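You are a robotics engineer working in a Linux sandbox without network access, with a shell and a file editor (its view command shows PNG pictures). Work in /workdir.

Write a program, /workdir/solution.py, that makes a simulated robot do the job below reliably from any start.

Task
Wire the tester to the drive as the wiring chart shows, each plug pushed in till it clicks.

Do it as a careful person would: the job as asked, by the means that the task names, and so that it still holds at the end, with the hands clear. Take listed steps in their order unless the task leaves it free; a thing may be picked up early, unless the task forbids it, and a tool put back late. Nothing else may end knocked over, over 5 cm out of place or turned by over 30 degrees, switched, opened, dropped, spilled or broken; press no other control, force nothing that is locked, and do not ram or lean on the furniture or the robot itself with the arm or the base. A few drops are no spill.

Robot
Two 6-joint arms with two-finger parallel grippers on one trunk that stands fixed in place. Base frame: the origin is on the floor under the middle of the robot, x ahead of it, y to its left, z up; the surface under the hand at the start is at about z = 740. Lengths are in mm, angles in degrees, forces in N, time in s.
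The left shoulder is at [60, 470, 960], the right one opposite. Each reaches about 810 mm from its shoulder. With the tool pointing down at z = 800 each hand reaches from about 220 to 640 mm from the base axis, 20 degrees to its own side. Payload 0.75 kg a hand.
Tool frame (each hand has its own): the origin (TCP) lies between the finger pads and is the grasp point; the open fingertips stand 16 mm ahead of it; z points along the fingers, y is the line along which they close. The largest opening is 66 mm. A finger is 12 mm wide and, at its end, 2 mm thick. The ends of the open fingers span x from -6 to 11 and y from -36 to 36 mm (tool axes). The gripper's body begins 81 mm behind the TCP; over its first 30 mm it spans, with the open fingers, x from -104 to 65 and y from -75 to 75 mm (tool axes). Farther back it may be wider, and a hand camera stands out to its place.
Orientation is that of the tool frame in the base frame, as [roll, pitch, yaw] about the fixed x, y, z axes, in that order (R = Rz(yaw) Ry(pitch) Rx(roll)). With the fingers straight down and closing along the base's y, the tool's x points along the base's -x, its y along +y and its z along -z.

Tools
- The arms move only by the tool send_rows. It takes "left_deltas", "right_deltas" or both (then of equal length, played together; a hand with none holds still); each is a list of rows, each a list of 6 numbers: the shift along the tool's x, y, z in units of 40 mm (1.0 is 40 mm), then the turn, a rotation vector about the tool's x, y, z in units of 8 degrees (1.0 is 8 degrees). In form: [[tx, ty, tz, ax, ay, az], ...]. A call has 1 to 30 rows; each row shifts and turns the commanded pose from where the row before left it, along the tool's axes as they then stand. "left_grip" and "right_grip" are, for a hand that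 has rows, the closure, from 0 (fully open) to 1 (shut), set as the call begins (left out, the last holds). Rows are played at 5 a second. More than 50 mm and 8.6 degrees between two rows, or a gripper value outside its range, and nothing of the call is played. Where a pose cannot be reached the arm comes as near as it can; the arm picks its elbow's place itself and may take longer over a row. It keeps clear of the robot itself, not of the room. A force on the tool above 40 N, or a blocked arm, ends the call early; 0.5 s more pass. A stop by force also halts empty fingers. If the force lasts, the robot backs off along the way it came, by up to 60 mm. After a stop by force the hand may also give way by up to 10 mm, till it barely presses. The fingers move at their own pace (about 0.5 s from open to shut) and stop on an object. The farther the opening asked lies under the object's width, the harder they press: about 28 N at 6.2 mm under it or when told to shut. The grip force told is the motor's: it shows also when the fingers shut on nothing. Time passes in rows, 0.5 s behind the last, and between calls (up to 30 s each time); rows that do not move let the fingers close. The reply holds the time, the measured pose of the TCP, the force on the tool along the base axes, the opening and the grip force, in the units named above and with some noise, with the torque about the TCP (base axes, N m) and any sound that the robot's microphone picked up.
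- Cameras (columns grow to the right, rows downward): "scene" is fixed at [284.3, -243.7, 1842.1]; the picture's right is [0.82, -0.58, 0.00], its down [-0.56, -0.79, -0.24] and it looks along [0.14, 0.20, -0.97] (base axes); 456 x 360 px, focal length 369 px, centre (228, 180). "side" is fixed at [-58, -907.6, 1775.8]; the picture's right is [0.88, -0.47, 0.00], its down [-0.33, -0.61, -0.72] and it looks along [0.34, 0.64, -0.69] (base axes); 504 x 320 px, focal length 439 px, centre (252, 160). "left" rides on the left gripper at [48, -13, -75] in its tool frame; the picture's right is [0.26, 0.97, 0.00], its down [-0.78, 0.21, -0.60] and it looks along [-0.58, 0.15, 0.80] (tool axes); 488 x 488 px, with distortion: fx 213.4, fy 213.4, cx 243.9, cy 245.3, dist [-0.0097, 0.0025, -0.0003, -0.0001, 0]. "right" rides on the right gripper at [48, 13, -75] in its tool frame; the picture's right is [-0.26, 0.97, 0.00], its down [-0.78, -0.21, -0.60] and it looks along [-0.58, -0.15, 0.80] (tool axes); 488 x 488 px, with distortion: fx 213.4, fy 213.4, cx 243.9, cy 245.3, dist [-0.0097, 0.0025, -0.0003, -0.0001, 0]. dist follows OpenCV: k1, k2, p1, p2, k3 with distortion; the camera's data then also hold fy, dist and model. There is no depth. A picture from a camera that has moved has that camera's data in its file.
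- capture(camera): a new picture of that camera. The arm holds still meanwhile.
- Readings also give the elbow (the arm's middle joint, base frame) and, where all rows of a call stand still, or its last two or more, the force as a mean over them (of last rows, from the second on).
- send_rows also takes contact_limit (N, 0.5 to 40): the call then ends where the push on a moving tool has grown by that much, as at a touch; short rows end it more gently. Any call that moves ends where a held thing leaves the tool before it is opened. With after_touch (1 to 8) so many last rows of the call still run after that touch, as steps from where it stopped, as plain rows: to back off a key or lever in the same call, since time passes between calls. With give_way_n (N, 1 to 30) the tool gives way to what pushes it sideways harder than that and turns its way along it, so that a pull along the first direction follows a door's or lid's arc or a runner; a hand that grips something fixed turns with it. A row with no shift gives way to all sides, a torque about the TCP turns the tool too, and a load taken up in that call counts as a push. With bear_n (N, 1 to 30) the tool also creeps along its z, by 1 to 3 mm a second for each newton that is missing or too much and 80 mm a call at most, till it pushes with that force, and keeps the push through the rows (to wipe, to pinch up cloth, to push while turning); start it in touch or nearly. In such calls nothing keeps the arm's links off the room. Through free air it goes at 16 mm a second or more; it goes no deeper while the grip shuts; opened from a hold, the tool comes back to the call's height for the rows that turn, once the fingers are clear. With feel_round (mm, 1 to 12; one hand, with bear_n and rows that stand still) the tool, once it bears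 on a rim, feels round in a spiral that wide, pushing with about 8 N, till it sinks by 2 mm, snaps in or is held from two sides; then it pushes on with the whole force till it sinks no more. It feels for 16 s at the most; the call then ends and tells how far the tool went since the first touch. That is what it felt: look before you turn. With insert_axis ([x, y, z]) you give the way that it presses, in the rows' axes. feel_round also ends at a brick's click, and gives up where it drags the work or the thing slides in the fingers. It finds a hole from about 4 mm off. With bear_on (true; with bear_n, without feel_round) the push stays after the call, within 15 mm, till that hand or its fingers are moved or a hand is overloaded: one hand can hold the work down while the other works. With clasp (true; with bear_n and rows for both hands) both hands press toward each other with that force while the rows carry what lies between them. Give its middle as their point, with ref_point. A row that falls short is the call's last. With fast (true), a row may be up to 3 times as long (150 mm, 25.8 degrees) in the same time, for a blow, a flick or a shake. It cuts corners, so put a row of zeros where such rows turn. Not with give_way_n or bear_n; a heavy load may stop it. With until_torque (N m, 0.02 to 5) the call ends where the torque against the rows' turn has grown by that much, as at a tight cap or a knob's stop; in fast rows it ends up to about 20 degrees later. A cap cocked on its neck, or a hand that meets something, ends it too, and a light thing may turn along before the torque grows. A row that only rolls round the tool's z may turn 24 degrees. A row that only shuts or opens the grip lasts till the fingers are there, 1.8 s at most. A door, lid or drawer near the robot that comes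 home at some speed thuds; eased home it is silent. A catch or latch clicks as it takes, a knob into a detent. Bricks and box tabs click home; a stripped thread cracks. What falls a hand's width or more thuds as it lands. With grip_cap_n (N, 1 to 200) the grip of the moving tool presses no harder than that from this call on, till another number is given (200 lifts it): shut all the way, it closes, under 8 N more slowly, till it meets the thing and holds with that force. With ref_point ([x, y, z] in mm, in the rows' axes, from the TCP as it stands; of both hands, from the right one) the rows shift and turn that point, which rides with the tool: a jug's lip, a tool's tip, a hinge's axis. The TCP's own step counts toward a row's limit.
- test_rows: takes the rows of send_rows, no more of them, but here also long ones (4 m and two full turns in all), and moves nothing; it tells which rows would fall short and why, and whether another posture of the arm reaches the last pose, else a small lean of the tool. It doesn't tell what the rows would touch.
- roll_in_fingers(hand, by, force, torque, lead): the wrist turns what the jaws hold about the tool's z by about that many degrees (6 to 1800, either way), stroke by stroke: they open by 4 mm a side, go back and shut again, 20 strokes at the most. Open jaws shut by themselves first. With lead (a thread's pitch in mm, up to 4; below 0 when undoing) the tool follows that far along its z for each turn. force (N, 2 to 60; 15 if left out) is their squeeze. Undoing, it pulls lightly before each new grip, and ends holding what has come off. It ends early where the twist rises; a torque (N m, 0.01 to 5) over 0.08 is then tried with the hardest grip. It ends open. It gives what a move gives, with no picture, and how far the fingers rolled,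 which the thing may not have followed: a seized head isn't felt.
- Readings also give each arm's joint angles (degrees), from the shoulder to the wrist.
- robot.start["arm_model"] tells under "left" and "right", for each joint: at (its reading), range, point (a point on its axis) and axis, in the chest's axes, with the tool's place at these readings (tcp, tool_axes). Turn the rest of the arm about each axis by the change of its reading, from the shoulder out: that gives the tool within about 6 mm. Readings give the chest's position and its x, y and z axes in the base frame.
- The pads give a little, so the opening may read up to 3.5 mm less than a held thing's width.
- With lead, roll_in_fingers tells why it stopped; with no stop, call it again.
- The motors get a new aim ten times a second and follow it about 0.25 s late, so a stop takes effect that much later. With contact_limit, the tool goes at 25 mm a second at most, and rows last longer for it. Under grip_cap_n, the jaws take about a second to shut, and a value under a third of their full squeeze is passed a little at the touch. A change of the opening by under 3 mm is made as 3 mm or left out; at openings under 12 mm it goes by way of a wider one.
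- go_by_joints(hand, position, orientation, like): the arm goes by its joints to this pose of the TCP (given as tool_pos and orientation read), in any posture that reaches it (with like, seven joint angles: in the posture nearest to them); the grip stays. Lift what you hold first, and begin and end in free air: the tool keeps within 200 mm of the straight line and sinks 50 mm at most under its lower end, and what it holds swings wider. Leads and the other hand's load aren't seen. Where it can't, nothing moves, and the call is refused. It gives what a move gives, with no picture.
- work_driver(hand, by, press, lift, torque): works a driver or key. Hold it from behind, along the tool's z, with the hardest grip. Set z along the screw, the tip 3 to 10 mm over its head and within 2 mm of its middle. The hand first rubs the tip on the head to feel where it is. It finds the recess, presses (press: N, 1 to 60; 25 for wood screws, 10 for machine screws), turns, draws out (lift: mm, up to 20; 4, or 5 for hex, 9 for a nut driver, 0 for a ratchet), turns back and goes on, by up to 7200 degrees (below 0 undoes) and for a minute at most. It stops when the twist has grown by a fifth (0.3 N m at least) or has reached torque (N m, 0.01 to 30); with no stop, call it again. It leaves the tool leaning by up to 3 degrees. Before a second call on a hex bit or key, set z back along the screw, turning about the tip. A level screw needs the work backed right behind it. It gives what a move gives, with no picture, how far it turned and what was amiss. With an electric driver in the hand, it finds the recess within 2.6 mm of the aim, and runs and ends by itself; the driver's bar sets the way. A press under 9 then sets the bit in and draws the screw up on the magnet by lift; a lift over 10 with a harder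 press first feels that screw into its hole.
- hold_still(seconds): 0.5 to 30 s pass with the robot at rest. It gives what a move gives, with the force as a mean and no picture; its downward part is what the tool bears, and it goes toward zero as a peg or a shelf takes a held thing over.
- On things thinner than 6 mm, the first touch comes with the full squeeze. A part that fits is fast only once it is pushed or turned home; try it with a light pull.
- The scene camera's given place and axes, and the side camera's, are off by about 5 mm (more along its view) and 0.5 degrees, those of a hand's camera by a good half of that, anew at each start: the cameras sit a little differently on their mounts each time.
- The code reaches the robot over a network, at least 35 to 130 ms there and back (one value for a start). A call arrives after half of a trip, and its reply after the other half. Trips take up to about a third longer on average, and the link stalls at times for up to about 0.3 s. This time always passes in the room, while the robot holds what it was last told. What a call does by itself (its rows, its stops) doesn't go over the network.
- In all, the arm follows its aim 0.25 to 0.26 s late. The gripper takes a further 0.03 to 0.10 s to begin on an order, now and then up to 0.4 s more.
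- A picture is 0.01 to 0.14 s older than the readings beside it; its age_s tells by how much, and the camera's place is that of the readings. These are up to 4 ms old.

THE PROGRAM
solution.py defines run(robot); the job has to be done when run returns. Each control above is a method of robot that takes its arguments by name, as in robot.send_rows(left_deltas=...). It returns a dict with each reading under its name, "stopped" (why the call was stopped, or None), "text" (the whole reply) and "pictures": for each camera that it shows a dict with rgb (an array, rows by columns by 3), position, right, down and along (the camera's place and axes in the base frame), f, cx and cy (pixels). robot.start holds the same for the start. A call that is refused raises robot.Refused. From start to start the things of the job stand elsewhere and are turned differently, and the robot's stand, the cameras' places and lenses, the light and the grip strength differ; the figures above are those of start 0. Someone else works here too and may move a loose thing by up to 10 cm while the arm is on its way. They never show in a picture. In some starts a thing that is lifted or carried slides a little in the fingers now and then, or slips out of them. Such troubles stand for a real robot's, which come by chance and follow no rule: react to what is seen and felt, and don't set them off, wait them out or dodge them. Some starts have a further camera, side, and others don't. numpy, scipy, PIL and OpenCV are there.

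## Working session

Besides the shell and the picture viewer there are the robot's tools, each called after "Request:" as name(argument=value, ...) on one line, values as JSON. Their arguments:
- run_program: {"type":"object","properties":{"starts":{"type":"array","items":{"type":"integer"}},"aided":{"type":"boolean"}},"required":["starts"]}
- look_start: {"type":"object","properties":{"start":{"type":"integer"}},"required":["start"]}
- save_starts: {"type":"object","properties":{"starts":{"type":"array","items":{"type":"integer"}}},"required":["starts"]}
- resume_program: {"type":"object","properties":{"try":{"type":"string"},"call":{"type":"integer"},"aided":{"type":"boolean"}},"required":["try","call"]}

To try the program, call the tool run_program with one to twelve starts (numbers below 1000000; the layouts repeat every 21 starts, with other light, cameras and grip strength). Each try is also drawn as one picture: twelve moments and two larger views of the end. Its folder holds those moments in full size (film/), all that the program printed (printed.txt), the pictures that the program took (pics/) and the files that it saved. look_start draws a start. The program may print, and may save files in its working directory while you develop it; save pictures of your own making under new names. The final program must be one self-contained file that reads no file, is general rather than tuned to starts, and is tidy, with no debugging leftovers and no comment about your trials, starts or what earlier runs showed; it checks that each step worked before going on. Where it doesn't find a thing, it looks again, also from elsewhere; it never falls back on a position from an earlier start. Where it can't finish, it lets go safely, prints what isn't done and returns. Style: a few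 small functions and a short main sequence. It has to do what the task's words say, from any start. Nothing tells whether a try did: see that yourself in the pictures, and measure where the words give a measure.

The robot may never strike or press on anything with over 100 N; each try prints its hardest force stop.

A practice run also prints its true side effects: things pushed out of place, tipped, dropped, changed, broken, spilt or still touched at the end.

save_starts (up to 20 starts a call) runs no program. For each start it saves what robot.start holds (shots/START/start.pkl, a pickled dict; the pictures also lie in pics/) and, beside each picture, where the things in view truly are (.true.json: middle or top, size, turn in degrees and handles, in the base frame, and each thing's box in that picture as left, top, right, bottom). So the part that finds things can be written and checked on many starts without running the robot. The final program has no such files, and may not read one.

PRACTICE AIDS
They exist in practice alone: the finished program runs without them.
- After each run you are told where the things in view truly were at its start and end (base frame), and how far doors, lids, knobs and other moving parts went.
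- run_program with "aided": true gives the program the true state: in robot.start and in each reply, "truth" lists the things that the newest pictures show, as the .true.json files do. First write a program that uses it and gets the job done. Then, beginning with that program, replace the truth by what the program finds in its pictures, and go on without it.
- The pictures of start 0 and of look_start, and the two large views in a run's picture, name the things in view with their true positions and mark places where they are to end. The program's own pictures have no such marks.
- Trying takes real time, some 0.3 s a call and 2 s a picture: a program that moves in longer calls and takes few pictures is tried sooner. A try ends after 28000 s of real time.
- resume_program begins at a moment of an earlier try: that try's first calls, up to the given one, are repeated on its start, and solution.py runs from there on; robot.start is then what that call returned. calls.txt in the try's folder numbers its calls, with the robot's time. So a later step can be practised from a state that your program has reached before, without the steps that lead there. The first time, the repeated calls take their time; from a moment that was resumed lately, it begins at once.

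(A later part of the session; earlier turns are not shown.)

```bash
cd /workdir; cat src/h_work.py
```

```text
# ---------------------------------------------------------------- handling

CARRY = 85.0      # how high the hand is over the table when it carries a plug
AIMS = [(0, 0), (0, 1.5), (0, -1.5), (0, 3), (0, -3), (2, 0), (-2, 0)]  # left and up of the socket's middle
MOST_LAG = 6.3    # a joint that lags further counts as blocked


def holds_plug(arm):
    return 12.0 < arm.width < 15.2


def lower_and_shut(arm, pose, aside):
    """Lower the open fingers to a pose, a little aside of it if something stops them, and shut them."""
    for shift in (0, 3, -3):
        goal = frame(shift * aside) @ pose
        if all(arm.move(raised(goal, height), rest=2) for height in (10, 3, 0)) and (arm.pose() - goal)[2, 3] < 3:
            if (arm.pose() - goal)[2, 3] > 0.8:
                arm.move(goal, rest=2, grip=18)
            return arm.grip(0)
        trace('short', arm, goal)  #DBG
        arm.move(raised(goal, 16))
    return False


def draw_back(arm, socket):
    """Draw the plug straight back from a socket. Returns whether it came."""
    start = arm.pose()
    arm.move(frame(-25 * socket[:3, 0]) @ start, step=6)
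    return (start - arm.pose())[:3, 3] @ socket[:3, 0] > 16


def take(job, bench):
    """Look at the plug from the side and from close above, and grip it. Returns its pose in the tool frame, or None."""
    arm, plug, lead, patches = job.taking.arm, job.plug, bench.leads[job.socket], []

    def above(height):
        return raised(grip_pose(plug, bench, job.taking.tilt, job.taking.roll), height)

    def sighted(spread, least, *goals):
        nonlocal plug
        if not arm.move(*goals, rest=3, grip=OPENING):
            return False
        patches.append(Patch(arm.look(), plug[:3, 3], lead, bench.colours))
        plug = fit_plug(patches, plug, spread)
        trace('hover', plug, patches[-1].match(plug), job, bench)  #DBG
        return patches[-1].shows(plug, least)

    rise, pitch = (0.3, 0.3) if is_black(bench.colours[lead]) else (1, 2)  # a black plug's outline runs into its shadow
    if not (sighted([5, 5, 0, 0, 0, 8], 0.6, *[shift @ above(0) for shift in approach(plug)])
            and sighted([3, 3, rise, 0, pitch, 5], 0.35, above(66), above(24))
            and lower_and_shut(arm, above(0), side_of(plug))):
        return None
    if 15.2 < arm.width < 20:  # a lead beside the plug is caught too: grip above it
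        trace('wide', arm)  #DBG
        arm.grip(OPENING)
        arm.move(raised(arm.pose(), 3.5), rest=2)
        arm.grip(0)
    hold = in_fingers(np.linalg.inv(arm.pose()) @ plug)
    trace('grip', np.linalg.inv(arm.pose()) @ plug, arm, above(0))  #DBG
    free = holds_plug(arm) and (is_lying(plug, bench) or draw_back(arm, bench.sockets[job.socket]))
    return hold if free else None


def carry(arm, bench, goal):
    """Lift the plug, bring it clear of the robot and the panels, and then over the tool pose goal."""
    start, height = arm.pose(), bench.table + CARRY
    x, y, _ = 0.85 * start[:3, 3] + 0.15 * goal[:3, 3]
    clear = frame((np.clip(x, TRUNK_X + 100, bench.sockets[2][0, 3] - 90), y, height), start[:3, :3])
    lifted, over = (raised(pose, height - pose[2, 3]) for pose in (start, goal))
    return arm.move(lifted, clear, over, step=22) and holds_plug(arm)


def push_home(arm, hold, aim):
    """Push harder and harder while the tip follows the socket's line, till it clicks; then take the load off."""
    command, axis, arm.clicked = arm.joints + arm.trail * FRICTION, aim[:3, 0], False
    for force in range(4, 25, 2):
        tip = place(arm.pose() @ hold, (TIP, 0, 0))
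        depth = (tip - aim[:3, 3]) @ axis
        astray = tip - aim[:3, 3] - depth * axis
        joints = arm.joints_for(plug_at(frame(tip, aim[:3, :3]), -0.5) @ np.linalg.inv(hold), arm.joints)
        if arm.clicked or joints is None or np.linalg.norm(astray) > 4 or (force > 8 and depth < 2.5) or depth > SEATED + 2:
            break
        strain = arm.strain(tip, force * axis - 2 * astray * (depth > 2.5))
        sideways = arm.strain(tip, np.cross(UP, axis))
        strain -= sideways * (strain[0] - np.clip(strain[0], -MOST_LAG, MOST_LAG)) / sideways[0]
        before, command = command, joints + arm.trail * FRICTION + strain
        done = arm.send([before, command], 3)
        trace('push', force, arm, hold, aim)  #DBG
        if not done:
            return arm.clicked
    arm.send(np.linspace(command, arm.joints, 4), 2)
    arm.trail = np.zeros(6)
    return arm.clicked


def seat(job, bench, hold):
    """Line the plug up with its socket by sight and push it home; after a miss, try beside that place.

    Returns whether it clicked, and the plug's pose in the tool frame; None for that where it can't be carried off.
    """
    arm, socket = job.taking.arm, bench.sockets[job.socket]

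    def before(aim, gap):
        return plug_at(aim, gap) @ np.linalg.inv(hold)

    roll = frame(rotation=turn([job.seating.roll, 0, 0]))
    past_finger = frame((0, -7 * arm.sign, 0))  # from there the camera sees the socket between the fingers
    arrived = carry(arm, bench, before(socket @ roll, 50))
    for aside in AIMS:
        if not (arrived and arm.move(before(socket @ roll, 30) @ past_finger, rest=3) and holds_plug(arm)):
            break
        picture = arm.look()
        patch = Patch(picture, place(arm.pose(), hold[:3, 3]), bench.leads[job.socket], bench.colours)
        seen = np.linalg.inv(arm.pose()) @ fit_plug([patch], arm.pose() @ hold, [2, 0.5, 0.5, 0, 1, 0.3])
        mouth = sight_socket(picture, socket[:3, 3], socket[:3, 0], 0.4)
        trace('sight', hold, seen, patch.match(arm.pose() @ seen), mouth, socket, job)  #DBG
        hold = seen
        if bite_of(hold) < 1 or patch.match(arm.pose() @ hold) < 0.6:
            break
        aim = frame(socket[:3, 3] if mouth is None else mouth, socket[:3, :3]) @ frame((0, *aside)) @ roll
        for gap in (16, 9, 4, 1, -2):
            arm.move(before(aim, gap), rest=2)
            trace('touch', gap, arm, hold, aim)  #DBG
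        if push_home(arm, hold, aim):
            return True, None
        if not (holds_plug(arm) and draw_back(arm, socket)):
            return False, None
    return False, hold


def put_down(job, bench, hold):
    """Lay the plug on a free spot before its socket."""
    arm, socket = job.taking.arm, bench.sockets[job.socket]
    outward = turn((45 if job.socket < 5 else -45) * UP)
    spots = [socket @ frame((-back, aside, LYING + 1.5 - SOCKET_HEIGHT), outward)
             for back in (130, 170, 210) for aside in (-60, 0, 60)]

    def cost(spot):
        crowding = sum(50 / (np.linalg.norm((spot - plug)[:3, 3]) + 5) for plug in bench.loose + bench.failures)
        return posture_cost(arm, spot @ np.linalg.inv(hold)) + crowding

    goal = min(spots, key=cost) @ np.linalg.inv(hold)
    return carry(arm, bench, goal) and arm.move(goal, step=15, rest=2)


def let_go(arm):
    """Open the fingers a little, draw the hand up and back, and park it."""
    arm.grip(OPENING)
    clear = arm.pose() @ frame((0, 0, -25))
    arm.move(clear, raised(clear, 60), step=15) or arm.move(raised(arm.pose(), 85), step=15)
    arm.move(frame((np.clip(MIDDLE_X - arm.pose()[0, 3], -30, 60), 0, 70)) @ arm.pose(), rest=0)
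    park(arm)


def lead_behind(job, arm, bench):
    """Look at a plug's lead. Returns poses along it, turned either way, where no other lead lies beside it."""
    lead = bench.leads[job.socket]
    x, y, _ = place(job.plug, (-150, 0, 0))
    for picture in tour(arm, [hand_pose(((x + MIDDLE_X) / 2 + 30, y, bench.table + 190), 0, -15)]):
        shares = [colour_share(picture.rgb, picture.clear() > 0, colour) for colour in bench.colours]
        patch = Patch(picture, job.plug[:3, 3], lead, bench.colours)
        plug = fit_plug([patch], job.plug, [4, 4, 0, 0, 0, 8])
        spots = follow_lead(picture, shares.pop(lead), plug, 40)
        trace('follow', plug, patch, spots)  #DBG
        if patch.shows(plug, 0.5) and len(spots) > 5:
            return [spot @ frame(rotation=turn(angle * UP)) for spot in spots[2:] for angle in (0, 180)
                    if is_bare(picture, spot, np.max(shares, 0))]
    return []


def draw_by_lead(job, arms, bench):
    """Take hold of the lead behind a plug that can't be gripped where it lies, and draw it into the open."""
    def pull(spot):
        return frame(55 * unit((spot - job.plug)[:3, 3]) + (np.clip(MIDDLE_X + 10 - spot[0, 3], -60, 120), 0, 35))

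    arm = arms[0] if job.plug[1, 3] > MIRROR_Y else arms[1]
    options = [(cost_of(way, bench.occupied()) + np.linalg.norm((spot - job.plug)[:3, 3]) / 40, way, spot)
               for spot in lead_behind(job, arm, bench)
               for way in taking_ways([arm], bench, spot, job.socket, [frame(150 * UP), pull(spot)], LEAD_RADIUS)]
    cost, way, spot = min(options, key=lambda option: option[0], default=(np.inf, None, None))
    trace('lead', options, cost, way, spot)  #DBG
    if cost == np.inf:
        return False
    pose = grip_pose(spot, bench, way.tilt, way.roll, LEAD_RADIUS)
    goal = pull(spot) @ pose
    drawn = (arm.move(raised(pose, 150), raised(pose, 24), grip=OPENING) and lower_and_shut(arm, pose, spot[:3, 1])
             and 1.5 < arm.width < 6 and arm.move(raised(pose, 35), goal, raised(goal, -27), step=12))
    trace('drawn', arm, drawn)  #DBG
    let_go(arm)
    return drawn


def do_job(job, arms, bench):
    """Returns whether the job went as planned."""
    bench.put_by = None
    if job.taking is None:
        return draw_by_lead(job, arms, bench)
    arm, hold, seated = job.taking.arm, take(job, bench), False
    if hold is not None and job.seating is not None and bite_of(hold) > 1.2:
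        seated, hold = seat(job, bench, hold)
        bench.clicked[job.socket] = bench.filled[job.socket] = seated
    if hold is not None and holds_plug(arm) and put_down(job, bench, hold):
        bench.put_by = job.socket
    let_go(arm)
    return seated if job.seating else bench.put_by is not None


# ---------------------------------------------------------------- main sequence

def run(robot):
    arms = [Arm(robot, 'left'), Arm(robot, 'right')]
    bench = survey(arms)
    if bench is None:
        print("Not done: the sockets or the wiring chart couldn't be made out, so no plug is in.")
        return
    for shift in ELSEWHERE * 10:
        for arm in arms:
            check_sockets(arm, bench)
        if bench.filled.all():
            break
        job = next_job(arms, bench, [picture for arm in arms for picture in tour(arm, mirrored(arm, TOP_VIEWS, shift))])
        trace('job', job, bench)  #DBG
        if job is None:
            bench.idle += 1
        elif not do_job(job, arms, bench):
            bench.failures.append(job.plug)
            bench.misses[job.socket] += 1
    for socket in np.flatnonzero(~bench.filled):
        print(f"Not done: socket {socket % 5 + 1} from the left on the {('tester', 'drive')[socket // 5]} has no plug.")
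```

```bash
cd /workdir; cat src/f_plugs.py src/g_plan.py
```

```text
# ---------------------------------------------------------------- plugs

# A plug's pose has its origin in the middle of the coloured barrel and its x axis toward the tip.
TIP = 33.5
SEATED = 12.0  # how deep the tip goes into a socket
LYING = 7.4  # height of the axis of a plug that lies on the table
LEAD_RADIUS = 2.5
# What has the lead's colour, as cylinders (from x, to x, radius): barrel, shoulder, boot and cable.
PARTS = np.array([(-10.4, 10.4, 7.2), (-12.7, -10.4, 5.9), (-18.5, -12.7, 4.1), (-22.3, -18.5, 3.4), (-45, -22.3, 2.3)])


def plug_at(socket, gap):
    """A plug's pose with its tip so far before a socket."""
    return socket @ frame((-TIP - gap, 0, 0))


def is_black(colour):
    return np.ptp(colour) < 0.15


def blackness(shade):
    """From 0 to 1: how dark each pixel is; at a sharp edge, between its two sides, so that shadows count little."""
    dark = ndimage.gaussian_filter(-np.log(shade + 0.08), 0.5)
    least, most = ndimage.minimum_filter(dark, 5), ndimage.maximum_filter(dark, 5)
    sharp = np.clip((most - least) / 0.3 - 1, 0, 1) * np.clip((most - 0.4) / 0.3, 0, 1)
    return (sharp * np.clip((dark - least) / (most - least + 1e-6) * 1.4 - 0.2, 0, 1)
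            + (1 - sharp) * np.clip(2 * dark - 0.85, 0, 1))


def colour_share(rgb, seen, colour):
    """From 0 to 1: how much of each pixel has a lead's colour. The lighter pixels are taken for the table."""
    light = rgb[seen][np.argsort(rgb[seen].min(1))]
    shade = np.maximum(rgb, 0) / (np.median(light[len(light) // 2:], axis=0) + 1e-6)
    tint, own = shade - shade.mean(-1, keepdims=True), colour - colour.mean()
    strength = np.linalg.norm(tint, axis=-1) + 1e-6
    if is_black(colour):
        return blackness(shade.max(-1)) * np.clip(3 - strength / 0.05, 0, 1)
    strength *= np.clip((21 - np.degrees(np.arccos(np.clip(tint @ unit(own) / strength, -1, 1)))) / 8, 0, 1)
    return np.clip(strength / max(np.percentile(strength[seen], 97), np.linalg.norm(own) * 0.8) * 1.25 - 0.1, 0, 1)


@functools.lru_cache(16)
def trunk_edge(picture):
    """The x at which a picture shows the robot's dark base plate to meet the table."""
    points = sheet([TRUNK_X, picture.camera()[1, 3], TABLE_Z], (0, 1, 0), (1, 0, 0), 300, 50, 1)
    flat, seen = picture.sample(picture.grey, points)
    if seen.all(0).sum() > 40:
        rise = np.gradient(ndimage.grey_closing(np.median(np.log(flat[:, seen.all(0)] + 10), 1), 9))
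        if rise.max() > 0.1:
            return points[rise.argmax(), 0, 0]
    return TRUNK_X - 8


def off_trunk(picture, points):
    """Whether a picture shows these points before the table and not before the base plate."""
    eye = picture.camera()[:3, 3]
    sight = points - eye
    return eye[0] + sight[..., 0] * (TABLE_Z - eye[2]) / sight[..., 2] > trunk_edge(picture) + 1.5


def passes_by(plug, eye, rays, parts=PARTS):
    """How far each ray from the eye passes outside these parts of a plug."""
    eye, rays = place(np.linalg.inv(plug), eye), rays @ plug[:3, :3]
    slant = np.hypot(rays[:, 1], rays[:, 2]) + 1e-6
    aside = abs(eye[1] * rays[:, 2] - eye[2] * rays[:, 1]) / slant
    along = eye[0] - rays[:, 0] * (rays[:, 1:] @ eye[1:]) / slant ** 2
    first, last, radius = parts.T[..., None]
    chord = np.sqrt(np.maximum(radius ** 2 - aside ** 2, 0)) * abs(rays[:, 0])
    return np.maximum(aside - radius, (abs(along - (first + last) / 2) - (last - first) / 2) * slant - chord).min(0)


class Patch:
    """The pixels of a picture round a point where a plug of some lead may be."""

    def __init__(self, picture, centre, lead, colours):
        camera = picture.camera()
        self.eye = camera[:3, 3]
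        self.pixel = (centre - self.eye) @ camera[:3, 2] / picture.matrix[0, 0]
        column, row = picture.project(centre).astype(int)
        window = tuple(slice(*np.clip([k - 70 // self.pixel, k + 70 // self.pixel], 0, None).astype(int)) for k in (row, column))
        pixels = np.moveaxis(np.indices(picture.grey.shape)[::-1], 0, -1)[window]
        rays = (picture.rays(pixels.reshape(-1, 2)) @ camera[:3, :3].T).reshape(*pixels.shape[:2], 3)
        reached = self.eye + rays * np.linalg.norm(centre - self.eye)
        seen = (picture.clear(1)[window] > 0) & (np.linalg.norm(reached - centre, axis=2) < 40) & off_trunk(picture, reached)
        shares = np.array([colour_share(picture.rgb[window], seen, colour)[seen] if seen.any() else [] for colour in colours])
        self.rays, self.share = rays[seen], shares[lead]
        # 0 where another lead may hide the plug; the black one can't be told from shadows
        self.open = np.clip(1 + self.share - 1.5 * shares[[not is_black(colour) for colour in colours]].max(0), 0, 1)
        self.open[self.share > 0.5] = 1

    def near(self, plug, reach):
        """The pixels within reach of a plug at this pose, its lead not counted."""
        return passes_by(plug, self.eye, self.rays, PARTS[:-1]) < reach

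    def expected(self, plug, pixels=slice(None), swell=0.0):
        """The share that the pixels would have with the plug at this pose."""
        return 0.5 - 0.5 * np.tanh(passes_by(plug, self.eye, self.rays[pixels]) / self.pixel - swell)

    def match(self, plug):
        """Up to 1: how well the pixels on and round a plug at this pose agree with it."""
        near = self.near(plug, 5)
        expected = self.expected(plug, near)
        return 1 - ((expected - self.share[near]) ** 2 @ (1 + self.open[near]) / 2 + 1) / (expected @ expected + 1)

    def shows(self, plug, least=0.62):
        """Whether at least that share of a plug's outline at this pose is filled with the colour."""
        inside = self.near(plug, 0)
        return self.share[inside].sum() > least * max(self.open[inside].sum(), inside.sum() / 2, 30)


def fit_plug(patches, guess, spread):
    """The pose that fits the patches; spread is how far it may shift along and turn about the axes of guess."""
    def pose(change):
        return guess @ frame(change[:3] * spread[:3], turn(change[3:6] * spread[3:]))

    def misses(change, pixels):
        return np.concatenate([(p.expected(pose(change), near, 0.5 * change[6]) - p.share[near]) * p.open[near]
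                               for p, near in zip(patches, pixels)] + [change])

    change = np.zeros(7)
    for reach in (12, 2.5):
        pixels = [p.near(pose(change), reach) for p in patches]
        change = least_squares(misses, change, args=(pixels,), x_scale=1.0, ftol=1e-4, max_nfev=20).x
    return pose(change)


def lying_plug(patch, centre):
    """The plug that lies near a point, whichever way it points."""
    turns = [frame(centre, turn(yaw * UP)) @ frame([2, 0, 0]) for yaw in range(0, 360, 15)]
    turns.sort(key=lambda plug: ((patch.expected(plug) - patch.share) ** 2).sum())
    other = next(plug for plug in turns if plug[:3, 0] @ turns[0][:3, 0] < 0)
    return max((fit_plug([patch], plug, [4, 4, 0, 0, 0, 12]) for plug in (turns[0], other)), key=patch.match)


def follow_lead(picture, share, plug, steps):
    """Poses 10 mm apart along the lead behind a lying plug, x toward the plug, wherever it shows as a thin line."""
    spot, found = plug @ frame((-22, 0, LEAD_RADIUS - LYING)), []
    marks = [(-back, aside, 0) for aside in (0, -7, 7) for back in (6, 10, 14, 18)]
    for _ in range(steps):
        bends = [spot @ frame(rotation=turn(angle * UP)) for angle in range(-32, 33, 4)]
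        values, seen = picture.sample(share, np.array([place(bend, marks) for bend in bends]))
        middle, *sides = np.split(values * seen, 3, axis=1)
        thin = (middle - np.maximum(*sides)).mean(1)
        if thin.max() < 0.1:
            break
        spot = bends[thin.argmax()] @ frame((-10, 0, 0))
        found += [spot] * int(thin.max() > 0.7)
    return found


def spot_plugs(picture, lead, bench):
    """The plugs of one lead that a picture shows lying on the table, each after its match."""
    eye, colour = picture.camera()[:3, 3], bench.colours[lead]
    share = colour_share(picture.rgb, picture.clear() > 0, colour)
    points = sheet([400, eye[1], bench.table + LYING], (0, 1, 0), (1, 0, 0), 640, 540, 2)
    flat, seen = picture.sample(share, points)
    flat *= seen & off_trunk(picture, points)
    blob = ndimage.gaussian_filter(flat, 2.2) - ndimage.gaussian_filter(flat, 8)
    peaks = (blob == ndimage.maximum_filter(blob, 11)) & (blob > 0.3) & ndimage.binary_erosion(seen, iterations=8)
    for centre in points[peaks]:
        to_housings, to_plugs = bench.gaps(centre + np.arange(0, 120, 4)[:, None] * unit(eye - centre))
        if to_housings > 0 and (to_plugs > 10 * (bench.leads == lead))[bench.occupied()].all():
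            patch = Patch(picture, centre, lead, bench.colours)
            plug = lying_plug(patch, centre)
            match = patch.match(plug)
            leeway = min(0.03 * bench.idle, 0.15)
            if match + leeway > 0.9 or (match + leeway > (0.55 if is_black(colour) else 0.8) and follow_lead(picture, share, plug, 6)):
                yield match, plug


def loose_plugs(pictures, lead, bench):
    """The best matches for the plugs of a lead that aren't in their sockets, from left to right."""
    spots = [spot for picture in pictures for spot in spot_plugs(picture, lead, bench)]
    plugs = []
    for _, plug in sorted(spots, key=lambda spot: 0.1 * bench.failures_at(spot[1]) - spot[0]):
        if all(np.linalg.norm((plug - other)[:3, 3]) > 18 for other in plugs):
            plugs.append(plug)
    return sorted(plugs[:len(bench.open_sockets(lead))], key=lambda plug: -plug[1, 3])


def check_sockets(arm, bench):
    """Look down on the sockets of an arm's row that were tried, and note whether each plug is there and home."""
    middle = 1 if arm.sign > 0 else 8
    tried = [socket for socket in bench.clicked if socket // 5 == middle // 5]
    view = hand_pose(place(bench.sockets[middle], (0, 30 * arm.sign, 105)), -15 * arm.sign, 8, -28 * arm.sign)
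    for picture, socket in itertools.product(tour(arm, [view] if tried else []), tried):
        home = plug_at(bench.sockets[socket], -SEATED)
        patch = Patch(picture, home[:3, 3], bench.leads[socket], bench.colours)
        plug = fit_plug([patch], home @ frame((-3, 0, 0)), [5, 0.7, 0.7, 0, 2, 2])
        deeper, *aside = place(np.linalg.inv(home), plug[:3, 3])
        there = patch.shows(plug, 0.45) and np.hypot(*aside) < 8
        trace('check', socket, home, plug, [patch], there, bench)  #DBG
        bench.filled[socket] = bench.clicked[socket] and there and deeper > -4.2
        bench.stuck.pop(socket, None)
        if there and not bench.filled[socket]:
            bench.stuck[socket] = plug


def is_bare(picture, spot, share):
    """Whether the table is free of a colour where the fingers would come down round a spot."""
    values, seen = picture.sample(share, sheet(spot[:3, 3], spot[:3, 0], spot[:3, 1], 20, 32, 1))
    return seen.all() and (values > 0.6).mean() < 0.02


# ---------------------------------------------------------------- planning

# Leans of the hand: its tilt toward the tip of the plug and its roll round the plug.
LEANS = list(itertools.product((0, 6, 13, 20, 28, 36), (0, -12, 12, -24, 24, -36, 36, -45, 45)))
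OPENING = 24.0
MIDDLE_X = 340.0  # halfway between the robot and the sockets
# The gripper's body in the tool frame (from, to): rail, motor and camera.
BODY = [((-22, -77, -102), (22, 77, -73)), ((-118, -40, -130), (-60, 40, -95)), ((22, -35, -100), (65, 35, -73))]

Way = collections.namedtuple('Way', 'cost arm tilt roll bite to_plugs')
# A job without a seating only moves the plug to a better place; without a taking, it is drawn there by its lead.
Job = collections.namedtuple('Job', 'cost plug socket taking seating')


@functools.cache
def hand_points():
    """Points on the outside of the gripper, in the tool frame."""
    z = np.arange(16, -75, -6)
    front, back, _, outer = (np.interp(z, FINGER[:, 0], column) for column in FINGER.T[1:])
    fingers = [np.c_[x, side * (OPENING / 2 + outer), z] for x in np.linspace(front, back, 4) for side in (-1, 1)]
    body = [list(itertools.product(*np.linspace(low, high, 9).T[:2], (low[2], high[2]))) for low, high in BODY]
    return np.vstack(fingers + body)


def is_lying(thing, bench):
    return thing[2, 3] < bench.table + SOCKET_HEIGHT - 15


def grip_pose(thing, bench, tilt, roll, radius=LYING):
    """The tool's pose round a plug or a lead, with the fingertips as deep as the table would let them."""
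    lean, side = np.radians([tilt, abs(roll) * is_lying(thing, bench)])
    depth = ((radius - (radius + 2.5) * np.sin(side)) / np.cos(side) - 9 * np.sin(lean)) / np.cos(lean)
    return thing @ hand_pose((0, 0, 0), 0, tilt, roll) @ frame((0, 0, min(depth, 6.0) - 16))


def in_fingers(plug):
    """A plug's pose in the tool frame once the fingers have centred it."""
    return frame(plug[:3, 3] * [1, 0, 1], turn([0, np.degrees(np.arctan2(-plug[2, 0], plug[0, 0])), 0]))


def bite_of(hold):
    """How far the middle of the pads' end reaches past the axis of what they hold."""
    return -place(np.linalg.inv(hold), (4, 0, 16))[2]


def nearness_cost(gap, wary=5.0):
    return np.where(gap > 1.5, (wary / np.maximum(gap, 1.5)) ** 2, np.inf)


def posture_cost(arm, pose):
    """Grows as the arm, at this pose, nears a joint's limit, a singular posture or the robot's trunk."""
    yaw = np.degrees(np.arctan2(-pose[0, 1], pose[1, 1]))
    joints = arm.joints_for(pose, arm.zero + [0, 0, 0, 0, -30, arm.sign * yaw])
    if joints is None or joints[4] < 0:
        return np.inf
    as_read, jacobian = arm.forward(joints)
    margin = min((joints - arm.limits[:, 0]).min(), (arm.limits[:, 1] - joints).min())
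    ease = np.linalg.svd(jacobian / np.c_[[np.radians(300)] * 3 + [1] * 3], compute_uv=False)[-1]
    if margin < 1 or ease < 0.07:
        return np.inf
    x, _, z = place(as_read, hand_points()).T
    to_trunk = (x - TRUNK_X - np.where(z < TABLE_Z + 50, 5, -7)).min()
    return 2 / margin + (0.14 / ease) ** 2 + nearness_cost(to_trunk, 5) + 2 * np.clip(1.5 - to_trunk / 20, 0, 1)


def ways(arm, bench, thing, retreat, radius=LYING):
    """The ways in which an arm can hold a thing at this pose and move by retreat clear of the housings."""
    for tilt, roll in LEANS:
        pose = grip_pose(thing, bench, tilt, roll, radius)
        bite = bite_of(in_fingers(np.linalg.inv(pose) @ thing))
        if bite < radius / 5:
            continue
        to_housings, to_plugs = bench.gaps(np.vstack([place(pose, hand_points()) + shift for shift in retreat]))
        cost = nearness_cost(to_housings) + ((tilt - 13) / 25) ** 2
        if cost < np.inf:
            cost += posture_cost(arm, pose)
        if cost < np.inf:
            yield Way(cost, arm, tilt, roll, bite, to_plugs)


def side_of(plug):
    """The level direction across a plug that points into the open."""
    return plug[:3, 1] * np.sign(plug[:2, 1] @ [MIDDLE_X - plug[0, 3], 20 * np.sign(plug[1, 3] - MIRROR_Y)])


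def approach(plug):
    """From where, relative to its grip, the hand comes down to look at a plug from the side."""
    return [frame(65 * side_of(plug) + height * UP) for height in (150, 70)]


def taking_ways(arms, bench, thing, socket, visits, radius=LYING):
    """The ways to take a thing up and to shift the hand as in visits. After failures, chance has a say in their costs."""
    found = []
    for way in (way for arm in arms for way in ways(arm, bench, thing, np.outer(range(0, 70, 12), UP), radius)):
        pose = grip_pose(thing, bench, way.tilt, way.roll, radius)
        reach = sum(posture_cost(way.arm, visit @ pose) for visit in visits)
        luck = bench.dice.uniform(0, min(2 * bench.misses[socket], 6))
        found.append(way._replace(cost=way.cost + (way.roll / 15) ** 2 + 0.3 * reach + luck))
    return [way for way in found if way.cost < np.inf]


@functools.cache
def seating_ways(arm, bench, socket):
    pose = bench.sockets[socket]
    found = ways(arm, bench, plug_at(pose, -SEATED), [0, -20 * pose[:3, 0]])
    return [way._replace(cost=way.cost + (way.roll / 28) ** 2) for way in found]


def cost_of(way, occupied):
    return way.cost + nearness_cost(way.to_plugs[occupied]).sum()


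def possible_jobs(plug, socket, takings, bench, occupied):
    """The ways to get a plug on toward a socket while those other sockets are occupied."""
    occupied = occupied & (np.arange(len(occupied)) != socket)
    seatings = [(cost_of(way, occupied), way) for arm in dict.fromkeys(way.arm for way in takings) for way in seating_ways(arm, bench, socket)]
    later = 5 + min([cost for cost, _ in seatings] + [5])
    jobs = [Job(0 if bench.failures_at(plug) % 4 == 3 else 25, plug, socket, None, None)] * int(is_lying(plug, bench))
    for taking in takings:
        cost = cost_of(taking, occupied)
        jobs.append(Job(cost + later, plug, socket, taking, None))
        jobs += [Job(cost + more, plug, socket, taking, way) for more, way in seatings
                 if way.arm is taking.arm and way.tilt == taking.tilt and taking.bite > 2.4]
    return sorted((job for job in jobs if job.cost < np.inf), key=lambda job: job.cost)


def covers(bench, socket, plug):
    """From 0 to 1: how likely the lead from a socket is to come to lie on a loose plug."""
    ahead, inward = (bench.sockets[socket] - plug)[:2, 3] * [1, 1 if socket < 5 else -1]
    return np.interp(inward, [-50, -10, 200, 300], [0, 1, 1, 0]) * np.interp(ahead, [140, 200], [1, 0])


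def next_job(arms, bench, pictures):
    """Of the plugs in view, the job that is easy and stands least in the way of the others, or None."""
    pairs = [(plug, socket) for socket, plug in bench.stuck.items()]
    for lead in range(len(bench.colours)):
        sockets = bench.open_sockets(lead)
        plugs = loose_plugs(pictures, lead, bench) if len(sockets) else []
        pairs += zip(plugs, sockets) if len(plugs) == len(sockets) else []
    bench.loose = [plug for plug, _ in pairs]
    tasks = [(plug, socket, taking_ways(arms, bench, plug, socket, approach(plug)), bench) for plug, socket in pairs]

    def from_sockets(plug):
        return min(np.linalg.norm((plug - socket)[:3, 3]) for socket in bench.sockets)

    def burden(job):
        occupied = bench.occupied()
        occupied[job.socket] = job.seating is not None
        others = [jobs[0].cost if (jobs := possible_jobs(*task, occupied)) else 25 for task in tasks if task[1] != job.socket]
        covered = [covers(bench, job.socket, plug) for plug, socket in pairs
                   if job.seating and bench.leads[socket] != bench.leads[job.socket] and is_lying(plug, bench)]
        return (sum(others) + 1.1 * job.cost + 1.5 * sum(covered) + from_sockets(job.plug) / 80
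                + 2 * bench.misses[job.socket] - 4 * (job.socket == bench.put_by))

    candidates = []
    for task in tasks:
        jobs = possible_jobs(*task, bench.occupied())
        candidates += jobs[:1] + [job for job in jobs if job.seating is None and from_sockets(job.plug) < 100][:1]
    return min(candidates, key=burden, default=None)
```

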